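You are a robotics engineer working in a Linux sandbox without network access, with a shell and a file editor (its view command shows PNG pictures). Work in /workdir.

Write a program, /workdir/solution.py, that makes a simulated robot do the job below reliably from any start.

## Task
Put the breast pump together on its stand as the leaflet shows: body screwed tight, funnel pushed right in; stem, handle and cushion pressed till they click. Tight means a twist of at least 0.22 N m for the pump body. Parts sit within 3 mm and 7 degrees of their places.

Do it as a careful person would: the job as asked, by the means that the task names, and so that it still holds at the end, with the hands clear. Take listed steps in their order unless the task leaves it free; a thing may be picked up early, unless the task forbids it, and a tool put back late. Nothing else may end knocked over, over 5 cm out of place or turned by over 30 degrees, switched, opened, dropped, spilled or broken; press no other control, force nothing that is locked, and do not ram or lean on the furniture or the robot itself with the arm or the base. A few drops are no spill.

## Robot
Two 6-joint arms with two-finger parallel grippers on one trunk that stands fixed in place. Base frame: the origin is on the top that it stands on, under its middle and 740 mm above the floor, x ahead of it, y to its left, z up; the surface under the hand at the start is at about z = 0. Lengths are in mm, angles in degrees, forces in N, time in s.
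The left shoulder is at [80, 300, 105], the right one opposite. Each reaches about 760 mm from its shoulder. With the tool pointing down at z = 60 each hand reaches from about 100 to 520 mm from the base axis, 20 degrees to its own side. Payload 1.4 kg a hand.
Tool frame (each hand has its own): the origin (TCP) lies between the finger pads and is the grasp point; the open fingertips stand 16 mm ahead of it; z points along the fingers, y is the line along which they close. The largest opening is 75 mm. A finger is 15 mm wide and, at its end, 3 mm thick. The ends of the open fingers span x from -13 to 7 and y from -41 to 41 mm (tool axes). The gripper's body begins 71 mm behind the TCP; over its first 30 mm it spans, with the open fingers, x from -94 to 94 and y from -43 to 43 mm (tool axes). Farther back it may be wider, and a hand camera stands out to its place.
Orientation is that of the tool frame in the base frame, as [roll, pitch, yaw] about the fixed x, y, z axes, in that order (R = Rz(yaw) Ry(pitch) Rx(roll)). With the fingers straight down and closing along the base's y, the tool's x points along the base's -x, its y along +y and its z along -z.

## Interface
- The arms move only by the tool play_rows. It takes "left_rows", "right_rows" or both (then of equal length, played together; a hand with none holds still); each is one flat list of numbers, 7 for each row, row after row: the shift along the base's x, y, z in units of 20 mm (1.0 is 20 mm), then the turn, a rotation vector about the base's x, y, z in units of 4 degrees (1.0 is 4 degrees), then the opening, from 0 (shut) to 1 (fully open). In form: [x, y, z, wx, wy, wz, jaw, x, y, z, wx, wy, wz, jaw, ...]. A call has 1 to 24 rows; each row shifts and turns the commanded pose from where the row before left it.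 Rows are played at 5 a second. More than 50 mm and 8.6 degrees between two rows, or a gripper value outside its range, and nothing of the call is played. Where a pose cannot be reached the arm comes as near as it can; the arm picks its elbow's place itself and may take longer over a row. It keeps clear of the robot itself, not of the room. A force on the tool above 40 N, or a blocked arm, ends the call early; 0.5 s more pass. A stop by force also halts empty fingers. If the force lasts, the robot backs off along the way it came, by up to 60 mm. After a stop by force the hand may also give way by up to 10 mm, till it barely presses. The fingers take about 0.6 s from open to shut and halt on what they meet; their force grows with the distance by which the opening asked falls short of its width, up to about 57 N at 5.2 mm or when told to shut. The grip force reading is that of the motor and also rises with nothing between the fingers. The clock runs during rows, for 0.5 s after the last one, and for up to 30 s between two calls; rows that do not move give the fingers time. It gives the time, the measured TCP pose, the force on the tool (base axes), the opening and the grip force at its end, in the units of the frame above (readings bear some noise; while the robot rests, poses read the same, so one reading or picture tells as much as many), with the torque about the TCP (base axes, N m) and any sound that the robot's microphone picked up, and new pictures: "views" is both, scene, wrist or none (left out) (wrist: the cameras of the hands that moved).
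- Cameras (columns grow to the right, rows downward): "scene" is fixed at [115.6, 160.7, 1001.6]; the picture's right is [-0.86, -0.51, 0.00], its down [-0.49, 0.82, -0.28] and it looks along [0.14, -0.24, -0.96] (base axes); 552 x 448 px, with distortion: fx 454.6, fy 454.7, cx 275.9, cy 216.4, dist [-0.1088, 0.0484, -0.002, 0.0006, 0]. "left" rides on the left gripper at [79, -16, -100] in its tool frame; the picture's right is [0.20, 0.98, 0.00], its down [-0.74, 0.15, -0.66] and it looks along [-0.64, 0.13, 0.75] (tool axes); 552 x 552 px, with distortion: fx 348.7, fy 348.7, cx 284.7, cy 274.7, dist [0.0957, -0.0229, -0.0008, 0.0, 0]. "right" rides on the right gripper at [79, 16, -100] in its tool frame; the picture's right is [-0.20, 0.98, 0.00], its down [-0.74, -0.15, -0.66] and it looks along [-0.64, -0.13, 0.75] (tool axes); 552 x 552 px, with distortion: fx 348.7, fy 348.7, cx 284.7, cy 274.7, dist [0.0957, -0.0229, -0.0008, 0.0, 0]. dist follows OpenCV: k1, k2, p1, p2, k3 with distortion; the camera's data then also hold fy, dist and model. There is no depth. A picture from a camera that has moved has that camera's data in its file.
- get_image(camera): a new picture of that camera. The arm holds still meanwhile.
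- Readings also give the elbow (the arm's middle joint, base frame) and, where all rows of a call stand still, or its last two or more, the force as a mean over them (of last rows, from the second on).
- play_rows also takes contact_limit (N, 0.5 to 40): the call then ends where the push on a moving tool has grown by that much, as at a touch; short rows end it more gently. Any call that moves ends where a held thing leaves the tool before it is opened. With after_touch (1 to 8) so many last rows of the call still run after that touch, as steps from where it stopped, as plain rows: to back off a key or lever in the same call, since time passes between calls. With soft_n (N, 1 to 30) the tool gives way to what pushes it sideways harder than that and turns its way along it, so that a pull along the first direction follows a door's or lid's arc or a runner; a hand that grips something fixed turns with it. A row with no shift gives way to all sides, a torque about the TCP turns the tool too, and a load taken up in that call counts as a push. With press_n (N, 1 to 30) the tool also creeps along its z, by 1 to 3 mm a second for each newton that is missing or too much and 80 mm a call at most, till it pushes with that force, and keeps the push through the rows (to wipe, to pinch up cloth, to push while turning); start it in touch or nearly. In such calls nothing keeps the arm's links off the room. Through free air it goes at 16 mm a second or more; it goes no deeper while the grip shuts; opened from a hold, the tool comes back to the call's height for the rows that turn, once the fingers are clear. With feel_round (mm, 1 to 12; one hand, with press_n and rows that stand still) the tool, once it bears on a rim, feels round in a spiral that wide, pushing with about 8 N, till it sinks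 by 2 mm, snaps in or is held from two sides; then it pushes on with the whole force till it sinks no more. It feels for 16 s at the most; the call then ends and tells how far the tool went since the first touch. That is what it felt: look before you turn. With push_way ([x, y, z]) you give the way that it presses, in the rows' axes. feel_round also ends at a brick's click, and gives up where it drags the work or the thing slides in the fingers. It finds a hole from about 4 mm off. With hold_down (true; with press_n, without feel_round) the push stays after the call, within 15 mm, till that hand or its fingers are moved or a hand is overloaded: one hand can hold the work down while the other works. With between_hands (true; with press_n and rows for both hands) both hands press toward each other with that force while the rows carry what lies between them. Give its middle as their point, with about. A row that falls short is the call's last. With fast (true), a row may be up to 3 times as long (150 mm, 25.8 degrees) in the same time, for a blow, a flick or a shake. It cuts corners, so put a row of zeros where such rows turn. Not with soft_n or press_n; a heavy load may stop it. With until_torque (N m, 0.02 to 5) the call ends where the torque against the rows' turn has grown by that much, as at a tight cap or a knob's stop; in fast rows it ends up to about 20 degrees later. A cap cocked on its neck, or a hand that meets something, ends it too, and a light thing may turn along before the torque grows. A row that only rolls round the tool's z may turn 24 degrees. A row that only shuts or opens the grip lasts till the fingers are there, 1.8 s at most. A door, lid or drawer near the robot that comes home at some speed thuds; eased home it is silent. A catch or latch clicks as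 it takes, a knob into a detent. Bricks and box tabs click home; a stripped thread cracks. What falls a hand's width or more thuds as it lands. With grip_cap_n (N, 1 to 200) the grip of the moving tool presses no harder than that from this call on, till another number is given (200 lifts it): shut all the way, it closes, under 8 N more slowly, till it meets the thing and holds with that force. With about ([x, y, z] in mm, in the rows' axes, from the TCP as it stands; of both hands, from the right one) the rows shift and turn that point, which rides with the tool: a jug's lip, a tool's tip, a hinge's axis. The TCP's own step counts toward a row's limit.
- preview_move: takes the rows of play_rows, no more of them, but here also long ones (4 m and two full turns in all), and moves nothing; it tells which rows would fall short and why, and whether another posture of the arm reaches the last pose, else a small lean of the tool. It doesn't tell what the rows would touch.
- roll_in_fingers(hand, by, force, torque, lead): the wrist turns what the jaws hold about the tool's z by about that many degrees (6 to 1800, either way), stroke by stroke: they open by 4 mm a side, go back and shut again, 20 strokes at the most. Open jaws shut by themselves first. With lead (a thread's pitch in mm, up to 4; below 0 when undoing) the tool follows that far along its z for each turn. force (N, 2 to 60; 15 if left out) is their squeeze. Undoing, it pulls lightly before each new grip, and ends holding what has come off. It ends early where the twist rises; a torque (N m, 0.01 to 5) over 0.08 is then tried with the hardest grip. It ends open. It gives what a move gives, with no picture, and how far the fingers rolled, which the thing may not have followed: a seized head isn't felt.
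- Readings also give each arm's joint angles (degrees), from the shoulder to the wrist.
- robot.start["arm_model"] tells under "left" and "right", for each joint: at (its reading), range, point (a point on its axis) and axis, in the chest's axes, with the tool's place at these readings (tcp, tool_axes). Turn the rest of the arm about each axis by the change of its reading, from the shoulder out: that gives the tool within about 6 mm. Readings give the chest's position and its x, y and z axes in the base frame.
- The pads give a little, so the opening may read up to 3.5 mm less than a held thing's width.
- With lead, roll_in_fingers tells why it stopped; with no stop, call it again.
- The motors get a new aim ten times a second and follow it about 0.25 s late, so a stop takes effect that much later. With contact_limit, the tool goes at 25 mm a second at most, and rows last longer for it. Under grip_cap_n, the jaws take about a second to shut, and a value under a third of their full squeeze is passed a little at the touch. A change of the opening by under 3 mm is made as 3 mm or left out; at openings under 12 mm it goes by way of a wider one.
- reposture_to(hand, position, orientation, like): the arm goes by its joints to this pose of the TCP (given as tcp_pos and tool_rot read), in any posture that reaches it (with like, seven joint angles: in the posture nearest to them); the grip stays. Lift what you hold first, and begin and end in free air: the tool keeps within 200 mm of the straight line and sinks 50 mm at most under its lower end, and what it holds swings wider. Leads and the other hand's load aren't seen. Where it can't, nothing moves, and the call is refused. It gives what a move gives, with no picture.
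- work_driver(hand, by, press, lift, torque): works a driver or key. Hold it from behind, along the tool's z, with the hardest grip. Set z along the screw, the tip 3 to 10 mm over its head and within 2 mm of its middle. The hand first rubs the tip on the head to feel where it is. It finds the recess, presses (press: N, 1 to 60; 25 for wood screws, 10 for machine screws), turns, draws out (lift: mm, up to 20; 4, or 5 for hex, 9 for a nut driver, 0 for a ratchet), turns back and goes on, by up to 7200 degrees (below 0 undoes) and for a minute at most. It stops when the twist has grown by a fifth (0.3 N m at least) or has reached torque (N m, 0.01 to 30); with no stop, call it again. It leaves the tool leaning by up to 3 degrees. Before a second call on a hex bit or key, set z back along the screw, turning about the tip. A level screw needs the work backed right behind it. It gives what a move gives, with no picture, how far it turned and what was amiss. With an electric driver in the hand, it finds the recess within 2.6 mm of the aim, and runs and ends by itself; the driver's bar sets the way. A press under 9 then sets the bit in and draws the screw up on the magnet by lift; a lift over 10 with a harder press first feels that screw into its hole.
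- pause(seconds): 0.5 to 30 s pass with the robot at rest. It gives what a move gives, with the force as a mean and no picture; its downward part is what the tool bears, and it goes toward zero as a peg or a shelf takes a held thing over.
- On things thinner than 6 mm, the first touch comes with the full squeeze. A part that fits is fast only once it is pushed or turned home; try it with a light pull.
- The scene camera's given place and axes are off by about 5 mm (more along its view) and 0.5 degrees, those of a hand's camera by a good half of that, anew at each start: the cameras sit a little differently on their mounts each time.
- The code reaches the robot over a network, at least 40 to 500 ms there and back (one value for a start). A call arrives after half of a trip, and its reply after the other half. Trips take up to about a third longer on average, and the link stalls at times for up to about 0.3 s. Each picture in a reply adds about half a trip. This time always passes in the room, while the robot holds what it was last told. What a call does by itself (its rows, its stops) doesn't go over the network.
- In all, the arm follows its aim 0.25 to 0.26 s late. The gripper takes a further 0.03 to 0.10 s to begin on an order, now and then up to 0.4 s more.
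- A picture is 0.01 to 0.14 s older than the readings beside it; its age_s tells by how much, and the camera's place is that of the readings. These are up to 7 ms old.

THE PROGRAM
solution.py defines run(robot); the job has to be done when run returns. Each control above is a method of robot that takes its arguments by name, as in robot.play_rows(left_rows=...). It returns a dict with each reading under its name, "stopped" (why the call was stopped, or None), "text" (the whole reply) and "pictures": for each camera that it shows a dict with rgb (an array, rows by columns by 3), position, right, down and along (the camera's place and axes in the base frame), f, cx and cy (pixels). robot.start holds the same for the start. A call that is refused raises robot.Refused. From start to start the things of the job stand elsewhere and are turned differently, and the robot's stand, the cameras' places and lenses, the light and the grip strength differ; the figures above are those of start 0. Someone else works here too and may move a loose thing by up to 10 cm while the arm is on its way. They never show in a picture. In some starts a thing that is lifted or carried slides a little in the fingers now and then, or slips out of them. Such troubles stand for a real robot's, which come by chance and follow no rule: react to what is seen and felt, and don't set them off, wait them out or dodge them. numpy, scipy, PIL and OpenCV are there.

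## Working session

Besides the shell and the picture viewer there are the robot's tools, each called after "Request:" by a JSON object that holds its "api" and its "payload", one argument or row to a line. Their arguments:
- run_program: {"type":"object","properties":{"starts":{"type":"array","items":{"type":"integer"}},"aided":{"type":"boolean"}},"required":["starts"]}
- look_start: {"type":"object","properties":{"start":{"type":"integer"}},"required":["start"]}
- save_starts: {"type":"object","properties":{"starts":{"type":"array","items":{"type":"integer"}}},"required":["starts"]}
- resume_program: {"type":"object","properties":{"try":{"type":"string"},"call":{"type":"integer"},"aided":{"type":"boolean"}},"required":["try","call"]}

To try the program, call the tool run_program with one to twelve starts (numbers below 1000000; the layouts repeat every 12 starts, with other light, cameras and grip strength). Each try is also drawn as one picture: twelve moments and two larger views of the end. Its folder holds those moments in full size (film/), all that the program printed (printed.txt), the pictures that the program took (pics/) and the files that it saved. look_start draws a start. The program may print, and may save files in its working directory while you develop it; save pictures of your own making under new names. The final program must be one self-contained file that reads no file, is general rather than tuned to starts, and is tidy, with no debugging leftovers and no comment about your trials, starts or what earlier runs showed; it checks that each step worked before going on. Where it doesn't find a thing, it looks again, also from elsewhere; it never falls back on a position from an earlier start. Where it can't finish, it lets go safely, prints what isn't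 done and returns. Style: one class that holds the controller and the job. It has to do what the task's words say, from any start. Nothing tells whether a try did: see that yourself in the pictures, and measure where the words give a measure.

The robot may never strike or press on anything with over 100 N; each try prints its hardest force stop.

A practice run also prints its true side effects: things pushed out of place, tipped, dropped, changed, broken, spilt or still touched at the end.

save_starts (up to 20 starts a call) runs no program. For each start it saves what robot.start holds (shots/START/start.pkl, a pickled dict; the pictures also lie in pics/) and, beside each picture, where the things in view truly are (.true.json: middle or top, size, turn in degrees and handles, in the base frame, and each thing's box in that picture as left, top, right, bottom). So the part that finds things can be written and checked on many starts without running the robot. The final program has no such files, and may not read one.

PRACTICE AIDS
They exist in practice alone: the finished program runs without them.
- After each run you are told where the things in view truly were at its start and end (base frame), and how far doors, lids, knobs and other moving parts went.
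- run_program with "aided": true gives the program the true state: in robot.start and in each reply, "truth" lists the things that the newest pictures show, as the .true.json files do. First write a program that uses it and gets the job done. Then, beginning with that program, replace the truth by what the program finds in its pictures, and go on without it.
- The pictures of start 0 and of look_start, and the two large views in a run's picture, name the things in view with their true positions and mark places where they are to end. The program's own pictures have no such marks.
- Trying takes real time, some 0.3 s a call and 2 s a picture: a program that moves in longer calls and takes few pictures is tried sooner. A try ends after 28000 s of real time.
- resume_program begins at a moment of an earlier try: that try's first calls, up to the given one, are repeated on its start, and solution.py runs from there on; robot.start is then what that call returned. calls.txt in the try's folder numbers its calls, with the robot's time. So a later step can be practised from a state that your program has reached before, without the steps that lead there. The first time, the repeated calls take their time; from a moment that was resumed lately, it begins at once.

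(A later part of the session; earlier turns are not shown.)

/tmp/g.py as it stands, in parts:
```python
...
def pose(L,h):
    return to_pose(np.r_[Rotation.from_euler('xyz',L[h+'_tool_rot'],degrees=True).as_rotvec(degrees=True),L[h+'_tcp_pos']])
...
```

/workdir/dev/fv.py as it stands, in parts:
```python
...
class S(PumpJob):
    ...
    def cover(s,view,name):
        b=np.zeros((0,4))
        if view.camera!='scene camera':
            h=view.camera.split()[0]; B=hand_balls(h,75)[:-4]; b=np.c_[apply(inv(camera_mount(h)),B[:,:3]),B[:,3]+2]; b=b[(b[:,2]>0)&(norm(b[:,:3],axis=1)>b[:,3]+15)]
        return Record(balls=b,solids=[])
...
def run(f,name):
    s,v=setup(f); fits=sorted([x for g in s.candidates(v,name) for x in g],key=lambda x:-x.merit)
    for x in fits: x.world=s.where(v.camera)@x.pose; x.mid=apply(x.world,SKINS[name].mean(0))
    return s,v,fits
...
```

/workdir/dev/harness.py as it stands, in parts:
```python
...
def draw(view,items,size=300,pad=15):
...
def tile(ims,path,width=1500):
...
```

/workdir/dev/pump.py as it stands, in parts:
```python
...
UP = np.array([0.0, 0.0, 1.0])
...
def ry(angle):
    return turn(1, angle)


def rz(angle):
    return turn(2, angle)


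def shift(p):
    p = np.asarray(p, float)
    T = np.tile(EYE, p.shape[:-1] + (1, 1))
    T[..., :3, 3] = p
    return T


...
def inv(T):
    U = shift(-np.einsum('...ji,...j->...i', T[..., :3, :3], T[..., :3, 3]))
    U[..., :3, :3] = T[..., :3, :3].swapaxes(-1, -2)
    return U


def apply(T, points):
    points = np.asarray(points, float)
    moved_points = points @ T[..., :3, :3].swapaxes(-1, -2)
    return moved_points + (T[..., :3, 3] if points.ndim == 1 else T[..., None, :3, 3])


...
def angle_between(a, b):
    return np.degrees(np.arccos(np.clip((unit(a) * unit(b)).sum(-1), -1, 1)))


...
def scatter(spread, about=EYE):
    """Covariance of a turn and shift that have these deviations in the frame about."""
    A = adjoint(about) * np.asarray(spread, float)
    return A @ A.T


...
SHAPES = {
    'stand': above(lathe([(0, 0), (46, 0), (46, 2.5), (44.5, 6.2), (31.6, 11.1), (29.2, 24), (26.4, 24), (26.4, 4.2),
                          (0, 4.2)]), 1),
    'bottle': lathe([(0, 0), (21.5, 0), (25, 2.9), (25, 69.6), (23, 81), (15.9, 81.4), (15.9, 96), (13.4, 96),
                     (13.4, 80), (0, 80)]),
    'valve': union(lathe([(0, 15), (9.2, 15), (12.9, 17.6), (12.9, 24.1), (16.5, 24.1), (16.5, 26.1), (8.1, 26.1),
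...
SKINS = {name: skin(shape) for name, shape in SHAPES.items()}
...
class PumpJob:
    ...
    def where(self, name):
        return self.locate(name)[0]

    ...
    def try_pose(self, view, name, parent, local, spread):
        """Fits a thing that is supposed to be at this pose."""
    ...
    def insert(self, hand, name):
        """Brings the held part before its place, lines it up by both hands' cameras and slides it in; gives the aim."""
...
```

```bash
cd /workdir; sed -n 1,330p src/g_job.py
```

```text
    # ------------------------------------------------------------ gripping

    def viewpoint(self, hand, point, reach, apart_from=None):
        """A free tool pose from which the hand's camera sees a point from about this far, below the fingers."""
        bearing = heading(point - SHOULDER[hand])
        swing, tilt, far = (g.ravel() for g in np.meshgrid(np.arange(-75, 76, 15), np.arange(0, 71, 10), (1, 1.2, 1.5)))
        sight = unit(np.array([0, -0.36, 1]))
        ahead = apply(camera_mount(hand), np.outer(far * reach, sight))
        T = shift(point) @ aimed(bearing + swing, tilt) @ shift(-ahead)
        q = self.solve(hand, T)
        cost = np.abs(swing) / 90 + np.abs(tilt - 25) / 40 + 3 * far
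        eyes = apply(T, camera_mount(hand)[:3, 3])
        if apart_from is not None:
            cost += np.abs(angle_between(eyes - point, apart_from - point) - 90) / 25
        centres, radii = self.balls(OTHER[hand], self.arms[OTHER[hand]].q, self.arms[OTHER[hand]].gap)
        cost += 2 * hidden_by_balls(np.c_[centres, radii + 5][radii > 5], point, eyes).any(1)
        around = [name for name in self.things() if distance(self.solids([name]), point[None])[0] > 25]
        cost += 2 * hidden(self.solids(around), point, eyes)
        fine = np.flatnonzero(leeway(q) > 4)
        fine = fine[self.clearance(hand, q[fine], FULL_GAP, laden=True, berth=30) > 20] if len(fine) else fine
        return T[fine[cost[fine].argmin()]] if len(fine) else None

    def middle(self, name):
        return apply(self.where(name), SKINS[name].mean(0))

    def nearest_hand(self, point):
        return min(SIDE, key=lambda hand: norm(SHOULDER[hand] - point))

    def nearest_tool(self, point):
        return min(SIDE, key=lambda hand: norm(self.where(hand)[:3, 3] - point))

    def go_to_see(self, hand, point, reach, apart_from=None):
        """Takes a hand's camera to where it sees a point; tells whether there is such a place."""
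        T, arm = self.viewpoint(hand, point, reach, apart_from), self.arms[hand]
        if T is not None:
            arm.opening = arm.opening if arm.held else FULL_GAP
            self.travel(hand, T)
        return T is not None

    def inspect(self, hand, *names, reach=200):
        """Measures these things from where a hand's camera sees the last of them."""
        return self.look(hand, *names) if self.go_to_see(hand, self.middle(names[-1]), reach) else [None] * len(names)

    def rate_grips(self, hand, name, part_poses, grips, way_out, wanted=True, force=0 * UP, berth=None):
        """Cost of holding a part at these poses in these grips, of pushing it and of the way out; inf if impossible."""
        tools = part_poses @ grips.pose
        shape, tools = tools.shape[:-2], tools.reshape(-1, 4, 4)
        opening = np.broadcast_to(grips.opening, shape).ravel()
        q = self.solve(hand, shift(np.multiply.outer((0, 0.5, 1), way_out[None])) @ tools)
        left = np.minimum(leeway(q).min(0), leeway(q[0] + joint_give(hand, q[0], force)))
        cost = np.where((left > 3) & np.broadcast_to(wanted, shape).ravel(), 3 / np.maximum(left, 1), np.inf)
        for gap in np.unique(opening):
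            k = np.flatnonzero(np.isfinite(cost) & (opening == gap))
            if len(k):
                room = self.clearance(hand, q[:, k].reshape(-1, 6), gap, [name], berth=berth).reshape(3, -1).min(0)
                cost[k] += np.where(room > 0.5, 1.5 / np.maximum(room, 0.5), np.inf)
        for T in self.shunned:
            alike = angle_between(tools[:, :3, :3].swapaxes(1, 2), T[:3, :3].T).max(1) < 25
            cost += 4 * (alike & (norm(tools[:, :3, 3] - T[:3, 3], axis=1) < 30))
        return (cost + np.nan_to_num(np.abs(q[0, :, 4] - 90) / 90 + np.abs(q[0, :, 5]) / 200)).reshape(shape)

    def cheapest(self, hand, grips, cost):
        k = np.unravel_index(cost.argmin(), cost.shape)
        return Record(cost=cost[k], hand=hand, pose=grips.pose[k], width=grips.width[k[0], 0],
                      opening=grips.opening[k[0], 0])

    def seat(self, name):
        return self.where(PARTS[name].on) @ PARTS[name].seat

    def way_off(self, name):
        """The direction in which a part comes away from where it is."""
        return self.seat(name)[:3, 2] if name == 'funnel' and self.nodes[name].parent == 'body' else UP

    def rate_taking(self, hand, name):
        grips, way_out = GRIPS[name], self.way_off(name) * (PARTS[name].lift + 15)
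        return grips.cost + self.rate_grips(hand, name, self.where(name), grips, way_out, np.isfinite(grips.cost))

    def rate_giving(self, hand, name, grips, spins=0, wanted=True):
        part, seat = PARTS[name], self.seat(name)
        force = -min(part.push, FIRM_PUSH) * seat[:3, 2]
        return self.rate_grips(hand, name, seat @ rz(spins), grips, seat[:3, 2] * (part.depth + 15), wanted, force)

    def choose_grip(self, name, taking=None):
        """The hand and grip that suit both taking a part up and putting it in its place."""
        options = []
        for hand in SIDE:
            take = taking[hand] if taking else self.rate_taking(hand, name)
            wanted = np.isfinite(take) if PARTS[name].keyed else np.isfinite(take).any(1)[:, None]
            give = self.rate_giving(hand, name, GRIPS[name], wanted=wanted)
            give = give if PARTS[name].keyed else give.min(1, keepdims=True)
            options.append(self.cheapest(hand, GRIPS[name], take + give))
        return least_costly(options)

    def grasp(self, name, grip, height):
        """Comes down on a thing from this height, watching it, and closes the fingers on it."""
        hand, arm, part = grip.hand, self.arms[grip.hand], PARTS[name]
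        if not np.isfinite(grip.cost):
            raise Trouble(f'there is no way to grip the {name}')

        def tool(above):
            return shift(above * self.way_off(name)) @ self.where(name) @ grip.pose

        arm.opening = grip.opening
        self.travel(hand, tool(height))
        seen = self.look(hand, name)
        if seen == [False] and not (name in self.seated and any(self.look(hand, *self.lineage(name)[1:3]))):
            self.miss(name)
        self.settle(hand, tool(height), 1.5)
        self.move(hand, tool(3))
        if not any(seen + self.look(hand, name)) and name not in self.seated:
            self.miss(name)
        self.settle(hand, tool(0), 0.6)
        self.set_opening(hand, 0, grip_cap_n=part.squeeze)
        if not (0.5 * grip.width if part.squeeze < 200 else grip.width - 4.5) < arm.gap < grip.width + 3:
            self.shunned.append(tool(0))
            self.unsettle(name)
            raise Trouble(f'the fingers missed the {name}')

    def take_up(self, name, grip):
        """Grips a part and lifts it clear."""
        part, hand, arm, way = PARTS[name], grip.hand, self.arms[grip.hand], self.way_off(name)
        self.rest(OTHER[hand], self.middle(name))
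        self.grasp(name, grip, part.lift + 15)
        arm.held, arm.width, arm.source = name, grip.width, (self.nodes[name].parent, self.nodes[name].local, way)
        self.attach(name, hand)
        self.loosen(name, scatter((2, 3, 2, 0.7, 1.5, 0.7), grip.pose))
        self.centre_in_fingers(hand, name)
        self.move(hand, shift(way * (part.lift + 15)) @ self.where(hand), 3 if part.floppy else 8)
        self.check_held(hand)
        if part.floppy:
            self.unsettle(name)
        if self.look(hand, name) == [False]:
            self.unsettle(name)

    def pick(self, name):
        """Takes a close look at a part and takes it up; gives the hand that holds it."""
        grip = self.choose_grip(name)
        hand = grip.hand if np.isfinite(grip.cost) else self.nearest_hand(self.middle(name))
        self.rest(OTHER[hand], self.middle(name))
        self.examine(hand, name)
        for _ in range(3):
            grip = self.choose_grip(name)
            if np.isfinite(grip.cost) or name != 'valve':
                break
            self.examine(self.lay_over(name), name)
        self.take_up(name, grip)
        return grip.hand

    def lay_over(self, name):
        """Pinches the fallen valve at its flange and lays it down so that its knob can be gripped; gives the hand."""
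        T, options = self.where(name), []
        spot = apply(T, FLANGE[:3, 3])
        spot[2] = self.floor(spot)[1]
        level = np.abs((T @ PINCH.pose)[..., 2, 1]) < 0.08
        taking = {hand: self.rate_grips(hand, name, T, PINCH, 35 * UP, level) for hand in SIDE}
        for yaw, tilt in product(range(0, 360, 30), (62, 80, 98)):
            lying = attitude(name, rz(yaw) @ ry(tilt)).pose
            lying = shift(spot - apply(lying, FLANGE[:3, 3]) * (1, 1, 0)) @ lying
            if tilt == 62:
                plan = self.imagined()
                plan.put(name, None, lying, ON_TRAY)
                later = plan.choose_grip(name).cost
            for hand, flip in product(SIDE, (0, 180)):
                poses = lying @ rz(flip - SPINS)
                cost = taking[hand] + later + tilt / 20
                cost += self.rate_grips(hand, name, poses, PINCH, 35 * UP, np.isfinite(cost))
                options.append((self.cheapest(hand, PINCH, cost), poses[cost.min(0).argmin()]))
        grip, lying = min(options, key=lambda option: option[0].cost)
        self.take_up(name, grip)
        self.arms[grip.hand].source = None, lying, UP
        self.put_back(grip.hand)
        return grip.hand

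    def centre_in_fingers(self, hand, name):
        """Takes in that the closed fingers hold a round part with its axis midway between them."""
        G = self.relative(name, hand)[0]
        pad = inv(G) @ shift((0, 0, 8))
        axis = unit(G[:3, 2] * (1, 0, 1))
        straight = G @ to_pose(np.r_[G[:3, :3].T @ np.cross(G[:3, 2], axis) * np.degrees(1), 0, 0, 0])
        straight = shift((0, -apply(straight, UP * pad[2, 3])[1], 0)) @ straight
        frame = rise(pad[2, 3]) @ rz(heading(pad[:3, 1]) - 90)
        self.observe(name, hand, straight, np.linalg.inv(scatter((1.5, 1e3, 1e3, 1e3, 0.4, 1e3), frame)))

    def let_go(self, hand, onto, way_out):
        """Opens the hand and draws it back; the part is then taken to rest on the given thing."""
        arm = self.arms[hand]
        name, arm.held = arm.held, None
        self.attach(name, onto)
        self.loosen(name, scatter((3, 3, 1, 3, 3, 3) if PARTS[name].floppy else (1.5, 1.5, 1, 0.7, 0.7, 1.5)))
        self.set_opening(hand, min(FULL_GAP, arm.width + 18))
        self.retreat(hand, way_out)
        if 'thud' in self.heard:
            self.lose(name)

    def put_back(self, hand):
        """Sets a held part down where it was taken from."""
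        name, (parent, local, way) = self.arms[hand].held, self.arms[hand].source

        def tool(above):
            return shift(above * way) @ self.where(parent) @ local @ inv(self.relative(name, hand)[0])

        self.rest(OTHER[hand], tool(0)[:3, 3])
        self.travel(hand, tool(PARTS[name].lift + 15))
        self.look(hand, *filter(None, (parent, name)))
        self.settle(hand, tool(PARTS[name].lift))
        self.move(hand, tool(1), 3)
        self.heard = ''
        self.let_go(hand, parent, way * (PARTS[name].lift + 15))
        self.met.add(name)

    # ------------------------------------------------------------ putting in

    def tool_for(self, hand, name, aim, height):
        """The tool's pose when the held part is this far short of its place, which aim turns and shifts."""
        return self.seat(name) @ aim @ rise(height) @ inv(self.relative(name, hand)[0])

    def offset(self, name):
        """How far a part is from its place: across, along its axis, and in tilt."""
        T = inv(self.seat(name)) @ self.where(name)
        middle = apply(T, UP * SKINS[name][:, 2].mean()) - UP * SKINS[name][:, 2].mean()
        return norm(middle[:2]), middle[2], angle_between(T[:3, 2], UP)

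    def watch(self, cameras, name):
        """Measures a held part and what it goes on with these cameras."""
        names = dict.fromkeys(self.lineage(PARTS[name].on)[1::-1] + self.seated[-1:] + [name])
        seen = np.array([self.look(camera, *names) for camera in cameras], bool).any(0)
        return seen[:-1].any(), seen[-1]

    def peek(self, hand, name):
        """Looks from one side past the held part, which hides its place."""
        poses = rise(20) @ self.where(hand) @ shift([(0, -70, 0), (0, 70, 0)])
        poses = poses[leeway(self.solve(hand, poses)) > 2]
        room = self.clearance(hand, self.solve(hand, poses), laden=True) if len(poses) else [0]
        if max(room) > ROOM:
            self.travel(hand, poses[np.argmax(room)])
            self.watch([hand], name)

    def insert(self, hand, name):
        """Brings the held part before its place, lines it up by both hands' cameras and slides it in; gives the aim."""
        part, helper = PARTS[name], OTHER[hand]
        spins = np.arange(0, 1 if part.keyed else 360, 5)
        held = Record(pose=inv(self.relative(name, hand)[0]), opening=min(FULL_GAP, self.arms[hand].width + 18))
        cost = self.rate_giving(hand, name, held, spins)
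        if not np.isfinite(cost.min()):
            self.put_back(hand)
            raise Trouble(f'the {name} cannot be brought to its place in this grip')
        aim, cameras = rz(spins[cost.argmin()]), [hand]
        self.travel(hand, self.tool_for(hand, name, aim, part.depth + 15))
        self.check_held(hand)
        if not self.watch(cameras, name)[0]:
            self.peek(hand, name)
            self.travel(hand, self.tool_for(hand, name, aim, part.depth + 15))
        point = (2 * apply(self.seat(name), UP * (part.depth + 5)) + self.middle(part.on)) / 3
        if self.go_to_see(helper, point, 215, self.where(hand + ' camera')[:3, 3]):
            self.watch([helper], name)
            cameras.append(helper)
        for nudge in NUDGES:
            self.move(hand, self.tool_for(hand, name, aim, part.depth + 6))
            self.settle(hand, self.tool_for(hand, name, aim, part.depth + 4))
            place_seen, part_seen = self.watch(cameras, name)
            if not place_seen:
                self.miss(part.on)
            if not part_seen:
                self.check_held(hand)
                self.unsettle(name)
                raise Trouble(f'the {name} does not show in the fingers')
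            self.settle(hand, self.tool_for(hand, name, aim @ nudge, part.depth + 2))
            if self.slide_in(hand, name, aim @ nudge, cameras):
                return aim
        raise Trouble(f'the {name} does not go in')

    def slide_in(self, hand, name, aim, cameras):
        """Tells whether the part went in; it backs out again where it did not."""
        part, start = PARTS[name], self.where(hand)
        height = part.depth + 2
        for goal in [part.depth - 8] * (part.depth - part.short > 15) + [part.short]:
            heights = np.linspace(height, goal, int((height - goal) / 2) + 2)[1:]
            done = self.follow(hand, self.tool_for(hand, name, aim, heights))
            self.check_held(hand)
            if height > part.depth:
                self.jostle()
                self.watch(cameras, name)
            height = goal
            if not done or self.offset(name)[1] > goal + 3:
                self.move(hand, start, 4)
                self.renew_aim(hand)
                self.jostle()
                return False
        return True

    def jostle(self, times=1):
        """Allows for the bottle having rocked in the stand, and the stand having crept."""
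        self.loosen('stand', times * scatter((0, 0, 0, 0.7, 0.7, 0)))
        if 'bottle' in self.seated:
            self.loosen('bottle', times * scatter((1, 1, 0, 0.4, 0.4, 0)))

    # ------------------------------------------------------------ pressing

    def bearing(self, hand, T, way, force):
        """Joint aims at which the tool stays on the line through T along way and pushes along it."""
        q = self.solve(hand, shift((self.where(hand) - T)[:3, 3] @ way * way) @ T)
        return q + self.arms[hand].trim + joint_give(hand, q, force * way)

    def press(self, hand, T, way, forces):
        """Pushes harder and harder, while the holder pushes back, till something is heard or gives way."""
        holder, held_at = self.holder, self.where(self.holder)
        for force in forces:
            paths = {hand: [self.bearing(hand, T, way, force)] * 2}
            if holder:
                q = self.solve(holder, shift(0.3 * force * brace(way)) @ held_at)
                paths[holder] = [q + self.arms[holder].trim + joint_give(holder, q, force * brace(way))] * 2
            if not self.play(paths) or self.heard or (self.where(hand) - T)[:3, 3] @ way > 12 + force / 3:
                break

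    def ease_off(self, poses):
        """Takes the load off these hands, which end at the given poses."""
        for _ in range(2):
            if self.play({hand: np.linspace(self.arms[hand].aim, self.solve(hand, T) + self.arms[hand].trim, 5)[1:]
                          for hand, T in poses.items()}):
                break

    def choose_hold(self, hand, way):
        """The best grip on the handle's cap for holding the pump against a push this way."""
        grips, T, force = GRIPS['handle'], self.where('handle'), FIRM_PUSH * brace(way)
        askew = angle_between((T @ grips.pose)[..., :3, 2], force)
        cost = self.rate_grips(hand, 'handle', T, grips, 30 * UP, np.isfinite(grips.cost) & (askew < 80), force, BERTH)
        return self.cheapest(hand, grips, cost + (askew / 30) ** 2)

    def press_home(self, hand, name, push, ahead):
        """Goes ahead and presses a part into its place; where that is sideways, the other hand holds the pump first."""
```

```bash
cd /workdir; sed -n 331,640p src/g_job.py; cat dev/fv.py
```

```text
        way = -self.seat(name)[:3, 2]
        if way[2] > -0.9:
            self.grasp('handle', self.choose_hold(OTHER[hand], way), 30)
            self.holder = OTHER[hand]
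        if ahead > 1:
            self.move(hand, shift(ahead * way) @ self.where(hand), 2)
        poses = {h: self.where(h) for h in (hand, self.holder) if h}
        self.press(hand, poses[hand], way, [force for force in FORCES if force <= push])
        self.ease_off(poses if push >= FIRM_PUSH else {h: self.where(h) for h in poses})
        self.jostle()

    def draw_back(self, hand, way, opening=FULL_GAP):
        self.set_opening(hand, opening, grip_cap_n=200)
        self.retreat(hand, way)

    def rate_hold(self, hand, T):
        """The cost of the other hand's hold while this one pushes into the port at T."""
        plan = self.imagined()
        plan.arms[hand].q = self.solve(hand, T)
        return plan.choose_hold(OTHER[hand], -self.seat('funnel')[:3, 2]).cost

    def choose_poke(self):
        seat, options = self.seat('cushion'), []
        for hand in SIDE:
            cost = self.rate_grips(hand, 'cushion', seat, POKE, 25 * seat[:3, 2], force=-FIRM_PUSH * seat[:3, 2])
            options.append(self.cheapest(hand, POKE, cost + POKE.cost))
            if np.isfinite(cost.min()):
                options[-1].cost += self.rate_hold(hand, seat @ options[-1].pose)
        return least_costly(options)

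    def poke(self, name):
        """Presses the cushion home with the fingertips inside it; it does not click while a grip squashes it."""
        axis, grip = self.seat(name)[:3, 2], self.choose_poke()
        if not np.isfinite(grip.cost):
            raise Trouble(f'the {name} cannot be pressed')
        hand = grip.hand
        self.rest(OTHER[hand])
        self.nodes[name].local = PARTS[name].seat
        self.set_opening(hand, grip.opening, grip_cap_n=200)
        self.travel(hand, self.seat(name) @ rise(25) @ grip.pose)
        self.look(hand, PARTS[name].on, name)
        self.settle(hand, self.seat(name) @ rise(18) @ grip.pose, 0.8)
        self.press_home(hand, name, max(FORCES), 13)
        self.draw_back(hand, 32 * axis, grip.opening - 8)
        self.nodes[name].local = PARTS[name].seat
        if 'thud' in self.heard:
            self.lose(name)

    # ------------------------------------------------------------ screwing

    def imagined(self):
        """A copy of the estimate to plan with."""
        plan = copy(self)
        plan.nodes, plan.arms, plan.cov = deepcopy(self.nodes), deepcopy(self.arms), self.cov.copy()
        return plan

    def best_stroke(self, hand, wanted, force, berth=None):
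        """The grip on the body from which a hand can turn it best by the wanted angle, and how far."""
        grips, way = GRIPS['body'], int(np.sign(wanted))
        cost = self.rate_grips(hand, 'body', self.where('body'), grips, UP * 20, force=-force * UP, berth=berth)
        reach = np.cumprod([np.roll(np.isfinite(cost), -way * k, 1) for k in range(20)], 0).sum(0) * 10 - 10
        reach = np.minimum(reach, abs(wanted))
        halfway = np.take_along_axis(cost, (np.arange(len(SPINS)) + way * (reach // 20).astype(int)) % len(SPINS), 1)
        away = norm(self.where(hand)[:3, 3] - self.middle('body'))
        cost += grips.cost + halfway + (abs(wanted) - reach) / 7 + away / 100
        cost[reach < min(abs(wanted), TWIST)] = np.inf
        grip = self.cheapest(hand, grips, cost)
        grip.angle = way * reach.flat[cost.argmin()]
        return grip

    def stroke(self, wanted, force=0):
        """Turns the body once by up to the wanted angle, bearing down on it; gives the angle."""
        grip = least_costly(self.best_stroke(hand, wanted, force) for hand in SIDE)
        hand = grip.hand
        self.rest(OTHER[hand])
        self.grasp('body', grip, 20)
        T = self.where(hand)
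        poses = spun(T, np.linspace(0, grip.angle, int(abs(grip.angle) // 5) + 2), self.where('body'))
        if force:
            self.play({hand: [self.bearing(hand, T, -UP, force)] * 2})
        self.play({hand: [self.bearing(hand, rise(-0.2 * force) @ P, -UP, force) for P in poses]})
        if force:
            self.ease_off({hand: poses[-1]})
        return self.end_stroke(hand, T)

    def end_stroke(self, hand, T):
        """Takes in how far the hand has turned the body since it was at T, and lets go; gives that angle."""
        node, turned = self.nodes['body'], to_vector(self.where(hand) @ inv(T))[2]
        node.local = node.local @ rz(turned) @ rise(max(min(turned / 120, 0), min(-self.offset('body')[1], 0)))
        self.loosen('body', scatter((0.3, 0.3, 4, 0.2, 0.2, 0.7)))
        self.jostle(2)
        self.draw_back(hand, 20 * UP)
        return turned

    def choose_twist(self):
        """The grips for holding the bottle with one hand and twisting the body with the other."""
        pairs, bottle = [], self.where('bottle')
        for holder in SIDE:
            plan, cost = self.imagined(), SIDE_HOLD.cost
            for _ in range(2):
                cost = cost + plan.rate_grips(holder, 'bottle', bottle, SIDE_HOLD, 12 * UP, np.isfinite(cost)) / 2
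                plan.nodes['body'].local = plan.nodes['body'].local @ rz(-TWIST)
            plan = self.imagined()
            for _ in range(12):
                hold = self.cheapest(holder, SIDE_HOLD, cost)
                if np.isfinite(hold.cost):
                    cost[:, cost.min(0).argmin()] = np.inf
                    plan.arms[holder].q, plan.arms[holder].gap = self.solve(holder, bottle @ hold.pose), hold.width
                    pairs.append((hold, plan.best_stroke(OTHER[holder], -TWIST, 0, BERTH)))
        return min(pairs, key=lambda pair: pair[0].cost + pair[1].cost, default=(hold, hold))

    def tighten(self):
        """Twists the body while the other hand holds the bottle; tells whether it has become tight."""
        hold, grip = self.choose_twist()
        if not np.isfinite(hold.cost + grip.cost):
            return False
        hand, arm, holder = grip.hand, self.arms[grip.hand], self.arms[hold.hand]
        self.rest(hand)
        self.grasp('bottle', hold, 12)
        self.grasp('body', grip, 20)
        T, axis, before = self.where(hand), self.where('body'), arm.torque[2] - holder.torque[2]
        for angle in np.arange(1, TWIST, 1.0):
            self.follow(hand, [spun(T, -angle, axis)])
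            twist = (arm.torque[2] - holder.torque[2] - before) / 2
            if twist > TIGHT:
                break
        self.end_stroke(hand, T)
        self.draw_back(hold.hand, 12 * UP)
        return twist > TIGHT

    def screw(self):
        """Runs the body down its thread, then tightens it."""
        for _ in range(20):
            down = self.screwed > THREAD
            if down and self.tighten():
                return self.straighten()
            self.screwed -= self.stroke(-70 if down else -150, SCREW_PUSH)
        raise Trouble('the body does not get tight')

    def straighten(self):
        """Looks at the pump, and stands it upright where the bottle leans in the stand."""
        for _ in range(3):
            hand = self.nearest_hand(self.middle('body'))
            self.rest(OTHER[hand])
            self.jostle()
            if not any(self.inspect(hand, 'body', 'stand', 'bottle', reach=260)):
                self.miss('bottle')
            if self.offset('bottle')[2] < 2:
                return
            name = 'handle' if 'handle' in self.seated else 'body'
            grip = least_costly(self.cheapest(h, GRIPS[name], self.rate_taking(h, name)) for h in SIDE)
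            self.rest(OTHER[grip.hand])
            self.grasp(name, grip, 30)
            bottle = self.nodes['bottle']
            upright = PARTS['bottle'].seat @ rz(heading(bottle.local[:3, 0]))
            T = self.where('stand') @ upright @ inv(self.where('bottle')) @ self.where(grip.hand)
            self.move(grip.hand, T, 3)
            self.heard = ''
            self.press(grip.hand, T, -UP, [6])
            self.ease_off({grip.hand: T})
            bottle.local = upright
            self.draw_back(grip.hand, 30 * UP)
        raise Trouble('the bottle leans in the stand')

    def rate_turn(self, angle, taking):
        """What the steps that are left would cost with the body turned by this angle."""
        plan, cost = self.imagined(), abs(angle) / 400
        plan.nodes['body'].local = plan.nodes['body'].local @ rz(angle)
        for name in taking:
            grip = plan.choose_grip(name, taking[name])
            cost += grip.cost
            if not np.isfinite(cost):
                return cost
            plan.nodes[name].parent, plan.nodes[name].local = PARTS[name].on, PARTS[name].seat
            if name == 'funnel':
                spin = SPINS[plan.rate_giving(grip.hand, name, grip, SPINS).argmin()]
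                cost += plan.rate_hold(grip.hand, plan.seat(name) @ rz(spin) @ grip.pose)
        return cost + plan.choose_poke().cost

    def turn_pump(self):
        """Turns the pump in its stand so that one hand can push into the port while the other holds against it."""
        taking = {name: {hand: self.rate_taking(hand, name) for hand in SIDE}
                  for name in ('handle', 'funnel', 'cushion')}
        hand = min(SIDE, key=lambda h: taking['funnel'][h].min())
        goals = heading(self.middle('body') - SHOULDER[hand]) + np.arange(-70, 71, 10)
        costs = np.array([self.rate_turn(wrap(goal - heading(self.where('body')[:3, 0])), taking) for goal in goals])
        if not np.isfinite(costs.min()):
            raise Trouble('no turn of the pump lets the hands reach the port')
        goal = goals[np.convolve(np.pad(costs.clip(max=costs.min() + 8), 1, 'edge'), (1, 2, 1), 'valid').argmin()]
        for _ in range(6):
            angle = wrap(goal - heading(self.where('body')[:3, 0]))
            if abs(angle) < 5:
                return self.straighten()
            self.stroke(angle)
            self.look(self.nearest_tool(self.middle('body')), 'body')
        raise Trouble('the pump does not turn')

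    # ------------------------------------------------------------ the leaflet's steps

    def put_in(self, name):
        """Takes a part, puts it in its place, presses it as hard as its grip allows, and lets go."""
        part = PARTS[name]
        hand = self.nodes[name].parent if self.nodes[name].parent in SIDE else self.pick(name)
        self.heard = ''
        aim = self.insert(hand, name)
        if part.push:
            self.press_home(hand, name, part.push, part.short - 1.5)
        elif part.floppy:
            # The pump is left free, so that it can give way while the part springs back to its shape.
            self.move(hand, self.tool_for(hand, name, aim, 0), 2)
            self.settle(hand, self.tool_for(hand, name, aim, -2.5))
        self.let_go(hand, part.on, self.seat(name)[:3, 2] * (part.lift + 10))

    def shows_in_place(self, name):
        """Tells whether a part shows in its place; looks from elsewhere in case of doubt."""
        part, hand, sightings = PARTS[name], self.nearest_tool(self.middle(name)), []
        slack = 4 if part.snaps else 2 if part.short else 0
        bounds = np.array([3.5, 3 + part.proud, 7]) + slack + np.multiply(part.on == 'bottle', ROCKING)
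        self.loosen(name, scatter((1.5, 1.5, 0, 0.7, 0.7, 1.5)))
        for look in (partial(self.look, hand), partial(self.inspect, hand), partial(self.inspect, OTHER[hand])):
            sightings.append(look(part.on, name)[1])
            if sightings[-1] and (self.offset(name) < bounds).all():
                return True
            self.unsettle(name)
        if False in sightings and not any(sightings) and not self.clicked:
            self.lose(name)
        return False

    def is_home(self, name):
        """Tells whether a part has clicked if it should, and else whether it shows in its place."""
        part, there = PARTS[name], self.shows_in_place(name)
        home = self.clicked if part.snaps else there
        if home:
            seat = part.seat @ rise(part.proud)
            spin = rz(heading((inv(seat) @ self.nodes[name].local)[:3, 0]))
            self.observe(name, part.on, seat @ spin, np.diag([1, 1, 0, 3, 3, 2]))
        return home

    def mount(self, name):
        """Gets a part home; one that an earlier attempt has left at its place is looked at first."""
        part = PARTS[name]
        there = self.nodes[name].parent == part.on
        if not (there and self.is_home(name)):
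            self.heard = ''
            if not (there and part.floppy):
                self.put_in(name)
            if part.floppy and not self.clicked:
                self.poke(name)
            if self.holder:
                self.draw_back(self.holder, 30 * UP)
                self.holder = None
            if not self.is_home(name):
                raise Trouble(f'the {name} is not home')
        self.seated.append(name)
        self.clicked = False

    def withdraw(self):
        """Frees the hands of all but a well held part, draws them back from what is near, and folds the arms up."""
        self.holder = None
        for hand, arm in self.arms.items():
            if not arm.held and arm.gap > arm.opening + 2:
                self.set_opening(hand, FULL_GAP, grip_cap_n=200)
            T = self.where(hand)
            ways = shift(35 * unit(np.r_[UP - np.multiply.outer((0, 1, 3), T[:3, 2]), [-T[:3, 2]]])) @ T
            ways = ways[leeway(self.solve(hand, ways)) > 1]
            if len(ways) and self.clearance(hand, arm.q[None], laden=True)[0] < 15:
                self.move(hand, ways[self.clearance(hand, self.solve(hand, ways), laden=True).argmax()], 6)
        for hand in sorted(SIDE, key=lambda h: bool(self.arms[h].held)):
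            with suppress(Trouble):
                self.rest(hand)

    def attempt(self, step, *arguments):
        """Does a step, starting it over where it goes wrong."""
        for failures in range(TRIES):
            try:
                if failures:
                    self.withdraw()
                self.glance()
                return step(*arguments)
            except Trouble:
                if failures == TRIES - 1:
                    raise

    def run(self):
        steps = [(f'{name} in place', self.mount, name) for name in PARTS] + [('pump upright', self.straighten)]
        steps[3:3] = [('body tight', self.screw), ('port turned to the hands', self.turn_pump)]
        try:
            for hand in SIDE:
                self.calibrate_mount(hand, self.robot.start['pictures'][hand])
            while steps:
                self.attempt(*steps[0][1:])
                steps.pop(0)
        except (Trouble, self.robot.Refused) as trouble:
            print(f'Stopped, since {trouble}. Not done:', ', '.join(step[0] for step in steps))
        for hand in SIDE:
            with suppress(Trouble, self.robot.Refused):
                self.withdraw()
                if self.arms[hand].held:
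                    self.put_back(hand)
                    self.rest(hand)


def run(robot):
    PumpJob(robot).run()
# offline search on single pictures: the camera is taken as read, the arms are left out but for the own fingers
from harness import *
import json,glob
class S(PumpJob):
    def __init__(s):
        s.nodes,s.arms,s.cov={}, {}, np.zeros((0,0)); s.met=set(); s.ruled_out=[]; s.seated=[]; s.table_colours=defaultdict(list); s.hints=[]
        for n in SHAPES: s.put(n,None,EYE,ON_TRAY); s.nodes[n].known=False
    def cover(s,view,name):
        b=np.zeros((0,4))
        if view.camera!='scene camera':
            h=view.camera.split()[0]; B=hand_balls(h,75)[:-4]; b=np.c_[apply(inv(camera_mount(h)),B[:,:3]),B[:,3]+2]; b=b[(b[:,2]>0)&(norm(b[:,:3],axis=1)>b[:,3]+15)]
        return Record(balls=b,solids=[])
def setup(f):
    p=json.load(open(f[:-4]+'.json')); p['rgb']=cv2.imread(f)[...,::-1].copy(); v=pump.make_view(p); v.camera=f[:-4].split('_')[-1]+' camera'
    s=S(); s.put(v.camera,None,to_pose(np.r_[Rotation.from_matrix(np.c_[p['right'],p['down'],p['along']]).as_rotvec(degrees=True),p['position']]),scatter((.7,.7,.7,3,3,3)))
    t=apply(inv(s.where(v.camera)),TABLE[np.abs(TABLE[:,1])<450]); white_balance(v,table_colour(v,t[in_picture(v,t)])); v.bare=s.bare(v,'')
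    return s,v
def run(f,name):
    s,v=setup(f); fits=sorted([x for g in s.candidates(v,name) for x in g],key=lambda x:-x.merit)
    for x in fits: x.world=s.where(v.camera)@x.pose; x.mid=apply(x.world,SKINS[name].mean(0))
    return s,v,fits
if __name__=='__main__':
    name=sys.argv[1]; ims=[]
    for a in sys.argv[2:]:
        r,n=a.split(':'); f=glob.glob(f'/workdir/runs/{r}*/pics/{int(n):03d}_*.png')[0]; s,v,fits=run(f,name)
        for x in fits[:2]: print(a,f'm{x.merit:.2f} q{x.quality:.2f} s{x.shown:.2f}',x.mid,f'tilt {angle_between(x.world[:3,2],UP):.0f}')
        if fits: ims.append(draw(v,[(SHAPES[name],fits[0].pose,s.cover(v,name))]))
    tile(ims,'/workdir/pics/m.png')
```

```bash
cd /workdir; time python3 dev/fv.py valve 059_start92:62 059_start92:66 059_start92:72 059_start92:81 059_start92:97 060_start92:56 060_start92:65 060_start92:71; cat dev/harness.py | head -60; ls runs | tail -5; cat runs/060_start92/printed.txt | tail -5 | cut -c1-200
```

```text
059_start92:62 m0.52 q0.57 s1.00 [333.7 170.   19.2] tilt 36
059_start92:62 m0.51 q0.56 s1.00 [333.5 169.9  19.3] tilt 36
059_start92:66 m0.49 q0.53 s1.00 [326.2 176.8  19.3] tilt 32
059_start92:66 m0.47 q0.51 s1.00 [324.2 176.9  19.8] tilt 30
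059_start92:72 m0.48 q0.52 s1.00 [341.7 222.3  17.3] tilt 55
059_start92:72 m0.46 q0.50 s1.00 [343.9 224.5  14.9] tilt 57
059_start92:81 m0.49 q0.53 s1.00 [350.  219.8  15.1] tilt 54
059_start92:81 m0.46 q0.50 s1.00 [351.7 222.   15.6] tilt 53
059_start92:97 m0.55 q0.60 s1.00 [315.  161.1  18.7] tilt 56
059_start92:97 m0.27 q0.27 s1.00 [300.3 162.2  20.3] tilt 1
060_start92:56 m0.43 q0.46 s1.00 [336.9 228.9  11.4] tilt 70
060_start92:56 m0.43 q0.46 s1.00 [337.3 229.3  11. ] tilt 71
060_start92:65 m0.33 q0.36 s1.00 [337.6 221.8  18.3] tilt 66
060_start92:65 m0.32 q0.35 s1.00 [331.3 218.   23.3] tilt 41
060_start92:71 m0.64 q0.69 s1.00 [315.9 174.8  23.8] tilt 72
060_start92:71 m0.43 q0.47 s1.00 [316.3 175.9  22.5] tilt 30
import sys, pickle, time, os, traceback
sys.path.insert(0,'/workdir/dev')
import pump
from pump import *
np.set_printoptions(precision=1,suppress=True,linewidth=200)
NAME={'stand':'pump stand','bottle':'milk collecting bottle','body':'pump body','valve':'duckbill valve','diaphragm':'pump diaphragm','stem':'pull stem','funnel':'pump funnel','cushion':'funnel cushion','handle':'pump handle','grey tray':'grey drying tray','blue tray':'blue drying tray','leaflet':'breast pump leaflet'}
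MID={'stand':(0,0,12),'bottle':(0,0,48),'body':(-10.8,0,47),'valve':(0,0,18.5),'diaphragm':(0,0,15),'stem':(0,0,16.5),'funnel':(0,0,35),'cushion':(0,0,14.5),'handle':(22.5,0,-30),'grey tray':(0,0,15.5),'blue tray':(0,0,53),'leaflet':(0,0,132.5)}
def truth_of(L,name):
    for t in L.get('truth',[]) or []:
        if t['name']==NAME[name]: return t
def truepose(t,name):
    c=np.array(t['centre'],float); c[2]=t['foot_top_z'][0]+t['size'][2]/2
    return shift(c)@rz(t['yaw'])@shift(-np.array(MID[name]))
def draw(view,items,size=300,pad=15):
    ls=[outline(view,s,C,cv,step=1.5) for s,C,cv in items]
    px=np.concatenate([l.pixels for l in ls])
    if not len(px): return np.zeros((50,50,3),np.uint8)
    lo=np.maximum(px.min(0)-pad,0).astype(int); hi=(px.max(0)+pad).astype(int)
    crop=view.rgb[lo[1]:hi[1],lo[0]:hi[0]]; z=size/max(crop.shape[:2])
    im=cv2.resize(crop,None,fx=z,fy=z,interpolation=cv2.INTER_CUBIC)
    for j,l in enumerate(ls):
        for p in ((l.pixels-lo+.5)*z-.5).round().astype(int):
            if 0<=p[1]<im.shape[0] and 0<=p[0]<im.shape[1]: im[p[1],p[0]]=[(255,0,0),(0,0,255),(0,200,0)][j%3]
    return np.ascontiguousarray(im[::-1,::-1]) if view.rgb.shape[0]==552 else im
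def tile(ims,path,width=1500):
    rows=[[]]; w=0
    for im in ims:
        if w+im.shape[1]>width and rows[-1]: rows.append([]); w=0
        rows[-1].append(im); w+=im.shape[1]
    W=max(sum(i.shape[1] for i in r) for r in rows); out=np.zeros((sum(max(i.shape[0] for i in r) for r in rows),W,3),np.uint8); y=0
    for r in rows:
        x=0
        for i in r: out[y:y+i.shape[0],x:x+i.shape[1]]=i; x+=i.shape[1]
        y+=max(i.shape[0] for i in r)
    cv2.imwrite(path,out[...,::-1])
_mv=pump.make_view
def make_view(p):
    v=_mv(p); v.rgb=np.asarray(p['rgb']); return v
pump.make_view=make_view
class Dev(PumpJob):
    verbose=False
    def __init__(s,robot,ck=None):
        s.n=0; s.last=robot.start; s.out=open('log.txt','w',buffering=1); s.calls=[('start',{},s.strip(robot.start))]; s.truth={}
        s.note(robot.start); os.makedirs('fits',exist_ok=True)
        if ck: s.__dict__.update(pickle.load(open(ck,'rb'))); s.robot=robot
        else: super().__init__(robot)
    def strip(s,L): return {k:({c:{a:b for a,b in p.items() if a!='rgb'} for c,p in v.items()} if k=='pictures' else v) for k,v in L.items()}
    def note(s,L):
        for n in NAME:
            t=truth_of(L,n)
            if t: s.truth[n]=t
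    def say(s,*a): print(f'[{s.n}]',*a,file=s.out)
    def ck(s,tag=''):
        pickle.dump({k:v for k,v in s.__dict__.items() if k not in('robot','out','last','calls')},open(f'ck{s.n}.pkl','wb')); s.say('CHECKPOINT',tag,'cpu',round(time.process_time()))
    def dump(s): pickle.dump(s.calls,open('calls.pkl','wb'))
    def call(s,control,**a):
        s.n+=1; L=s.last=super().call(control,**a); s.calls.append((control,a,s.strip(L))); s.note(L)
        extra=[l for l in L['text'].split('\n') if l.strip() and not l.startswith(('time','left_','right_','chest','left joints','right joints','stops so far'))] if control!='get_image' else []
        if extra or L['stopped']: s.say('  !',control,L['stopped'],extra)
        return L
058_start90
058_start91
059_start92
059_start93
060_start92
trouble: the valve is not where it was
real	0m11.414s
user	0m11.246s
sys	0m0.244s
```

View /workdir/pics/m.png

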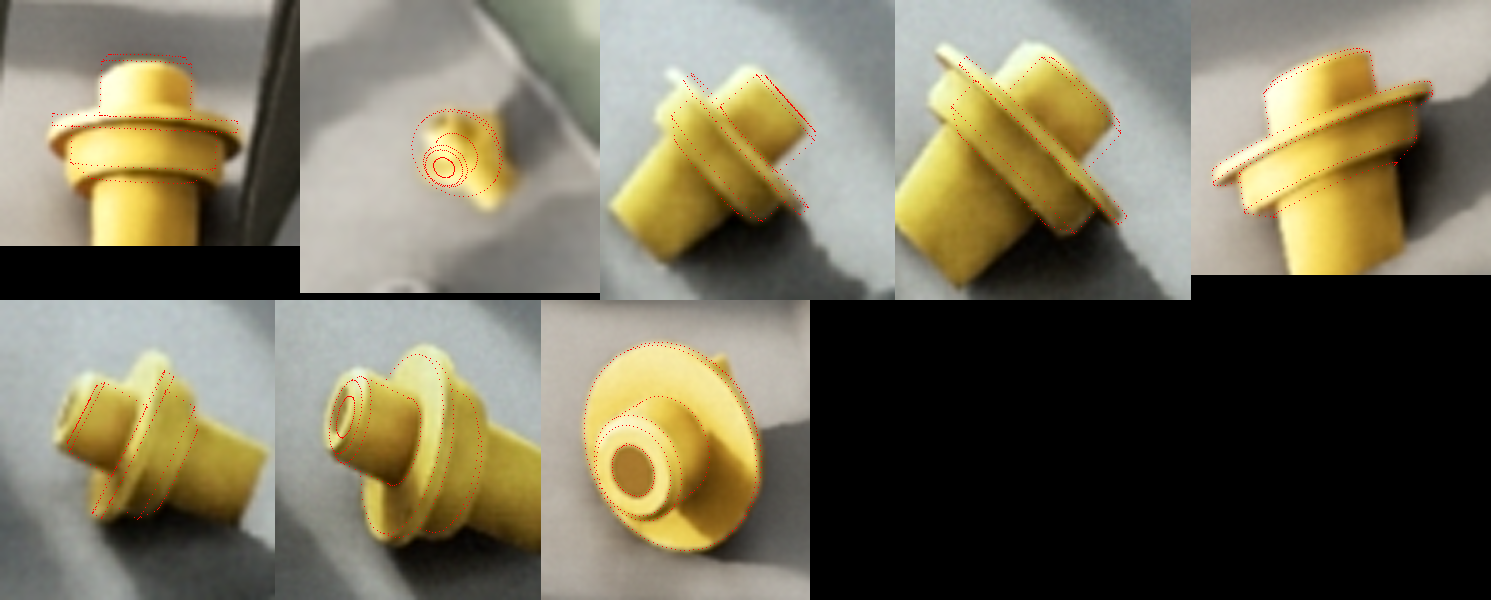

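```bash
cd /workdir; cat > dev/fv2.py <<'E'
from fv import *
name='valve'; ims=[]
SL=[rz(a)@ry(t)@rz(-a) for t in (14,28) for a in range(0,360,60)]
for a in sys.argv[1:]:
    r,n=a.split(':'); f=glob.glob(f'/workdir/runs/{r}*/pics/{int(n):03d}_*.png')[0]; s,v,fits=run(f,name)
    if not fits: print(a,'none'); continue
    best=fits[0]; msg=f'{a} m{best.merit:.2f} tilt {angle_between(best.world[:3,2],UP):.0f}'
    M=shift(SKINS[name].mean(0))
    for it in range(2):
        T=s.where(v.camera)@best.pose@M
        T[2,3]=apply(best.guess[1],SKINS[name].mean(0))[2]*0+T[2,3]
        new=[]
        for turn in SL:
            P=T@turn@inv(M); x=s.try_pose(v,name,None,P,scatter((10,10,10,15,15,3.5),inv(P)@shift(T[:3,3]))); x.merit*=.92; new.append(x)
        best=max([best]+new,key=lambda x:x.merit); W=s.where(v.camera)@best.pose
        msg+=f' -> m{best.merit:.2f} tilt {angle_between(W[:3,2],UP):.0f} {apply(W,SKINS[name].mean(0))}'
    print(msg); ims.append(draw(v,[(SHAPES[name],best.pose,s.cover(v,name))]))
tile(ims,'/workdir/pics/m.png')
E
time python3 dev/fv2.py 059_start92:62 059_start92:66 059_start92:72 059_start92:81 059_start92:97 060_start92:56 060_start92:65 060_start92:71; python3 -c "
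import sys; sys.path.insert(0,'dev')
from pump import *
print(SKINS['valve'].mean(0))"
```

```text
059_start92:62 m0.52 tilt 36 -> m0.52 tilt 36 [333.7 170.   19.2] -> m0.52 tilt 36 [333.7 170.   19.2]
059_start92:66 m0.49 tilt 32 -> m0.49 tilt 41 [328.6 177.1  19.6] -> m0.49 tilt 41 [328.6 177.1  19.6]
059_start92:72 m0.48 tilt 55 -> m0.48 tilt 55 [341.7 222.3  17.3] -> m0.48 tilt 55 [341.7 222.3  17.3]
059_start92:81 m0.49 tilt 54 -> m0.49 tilt 54 [350.  219.8  15.1] -> m0.49 tilt 54 [350.  219.8  15.1]
059_start92:97 m0.55 tilt 56 -> m0.55 tilt 56 [315.  161.1  18.7] -> m0.55 tilt 56 [315.  161.1  18.7]
060_start92:56 m0.43 tilt 70 -> m0.46 tilt 75 [337.3 228.8  12.1] -> m0.46 tilt 75 [337.3 228.8  12.1]
060_start92:65 m0.33 tilt 66 -> m0.40 tilt 67 [332.6 217.2  24.2] -> m0.55 tilt 67 [324.4 209.8  33.8]
060_start92:71 m0.64 tilt 72 -> m0.65 tilt 72 [315.3 175.1  24.5] -> m0.65 tilt 72 [315.3 175.1  24.5]
[ 0.12516899  0.22705798 22.57837838]
real	0m13.042s
user	0m13.160s
sys	0m0.138s
```

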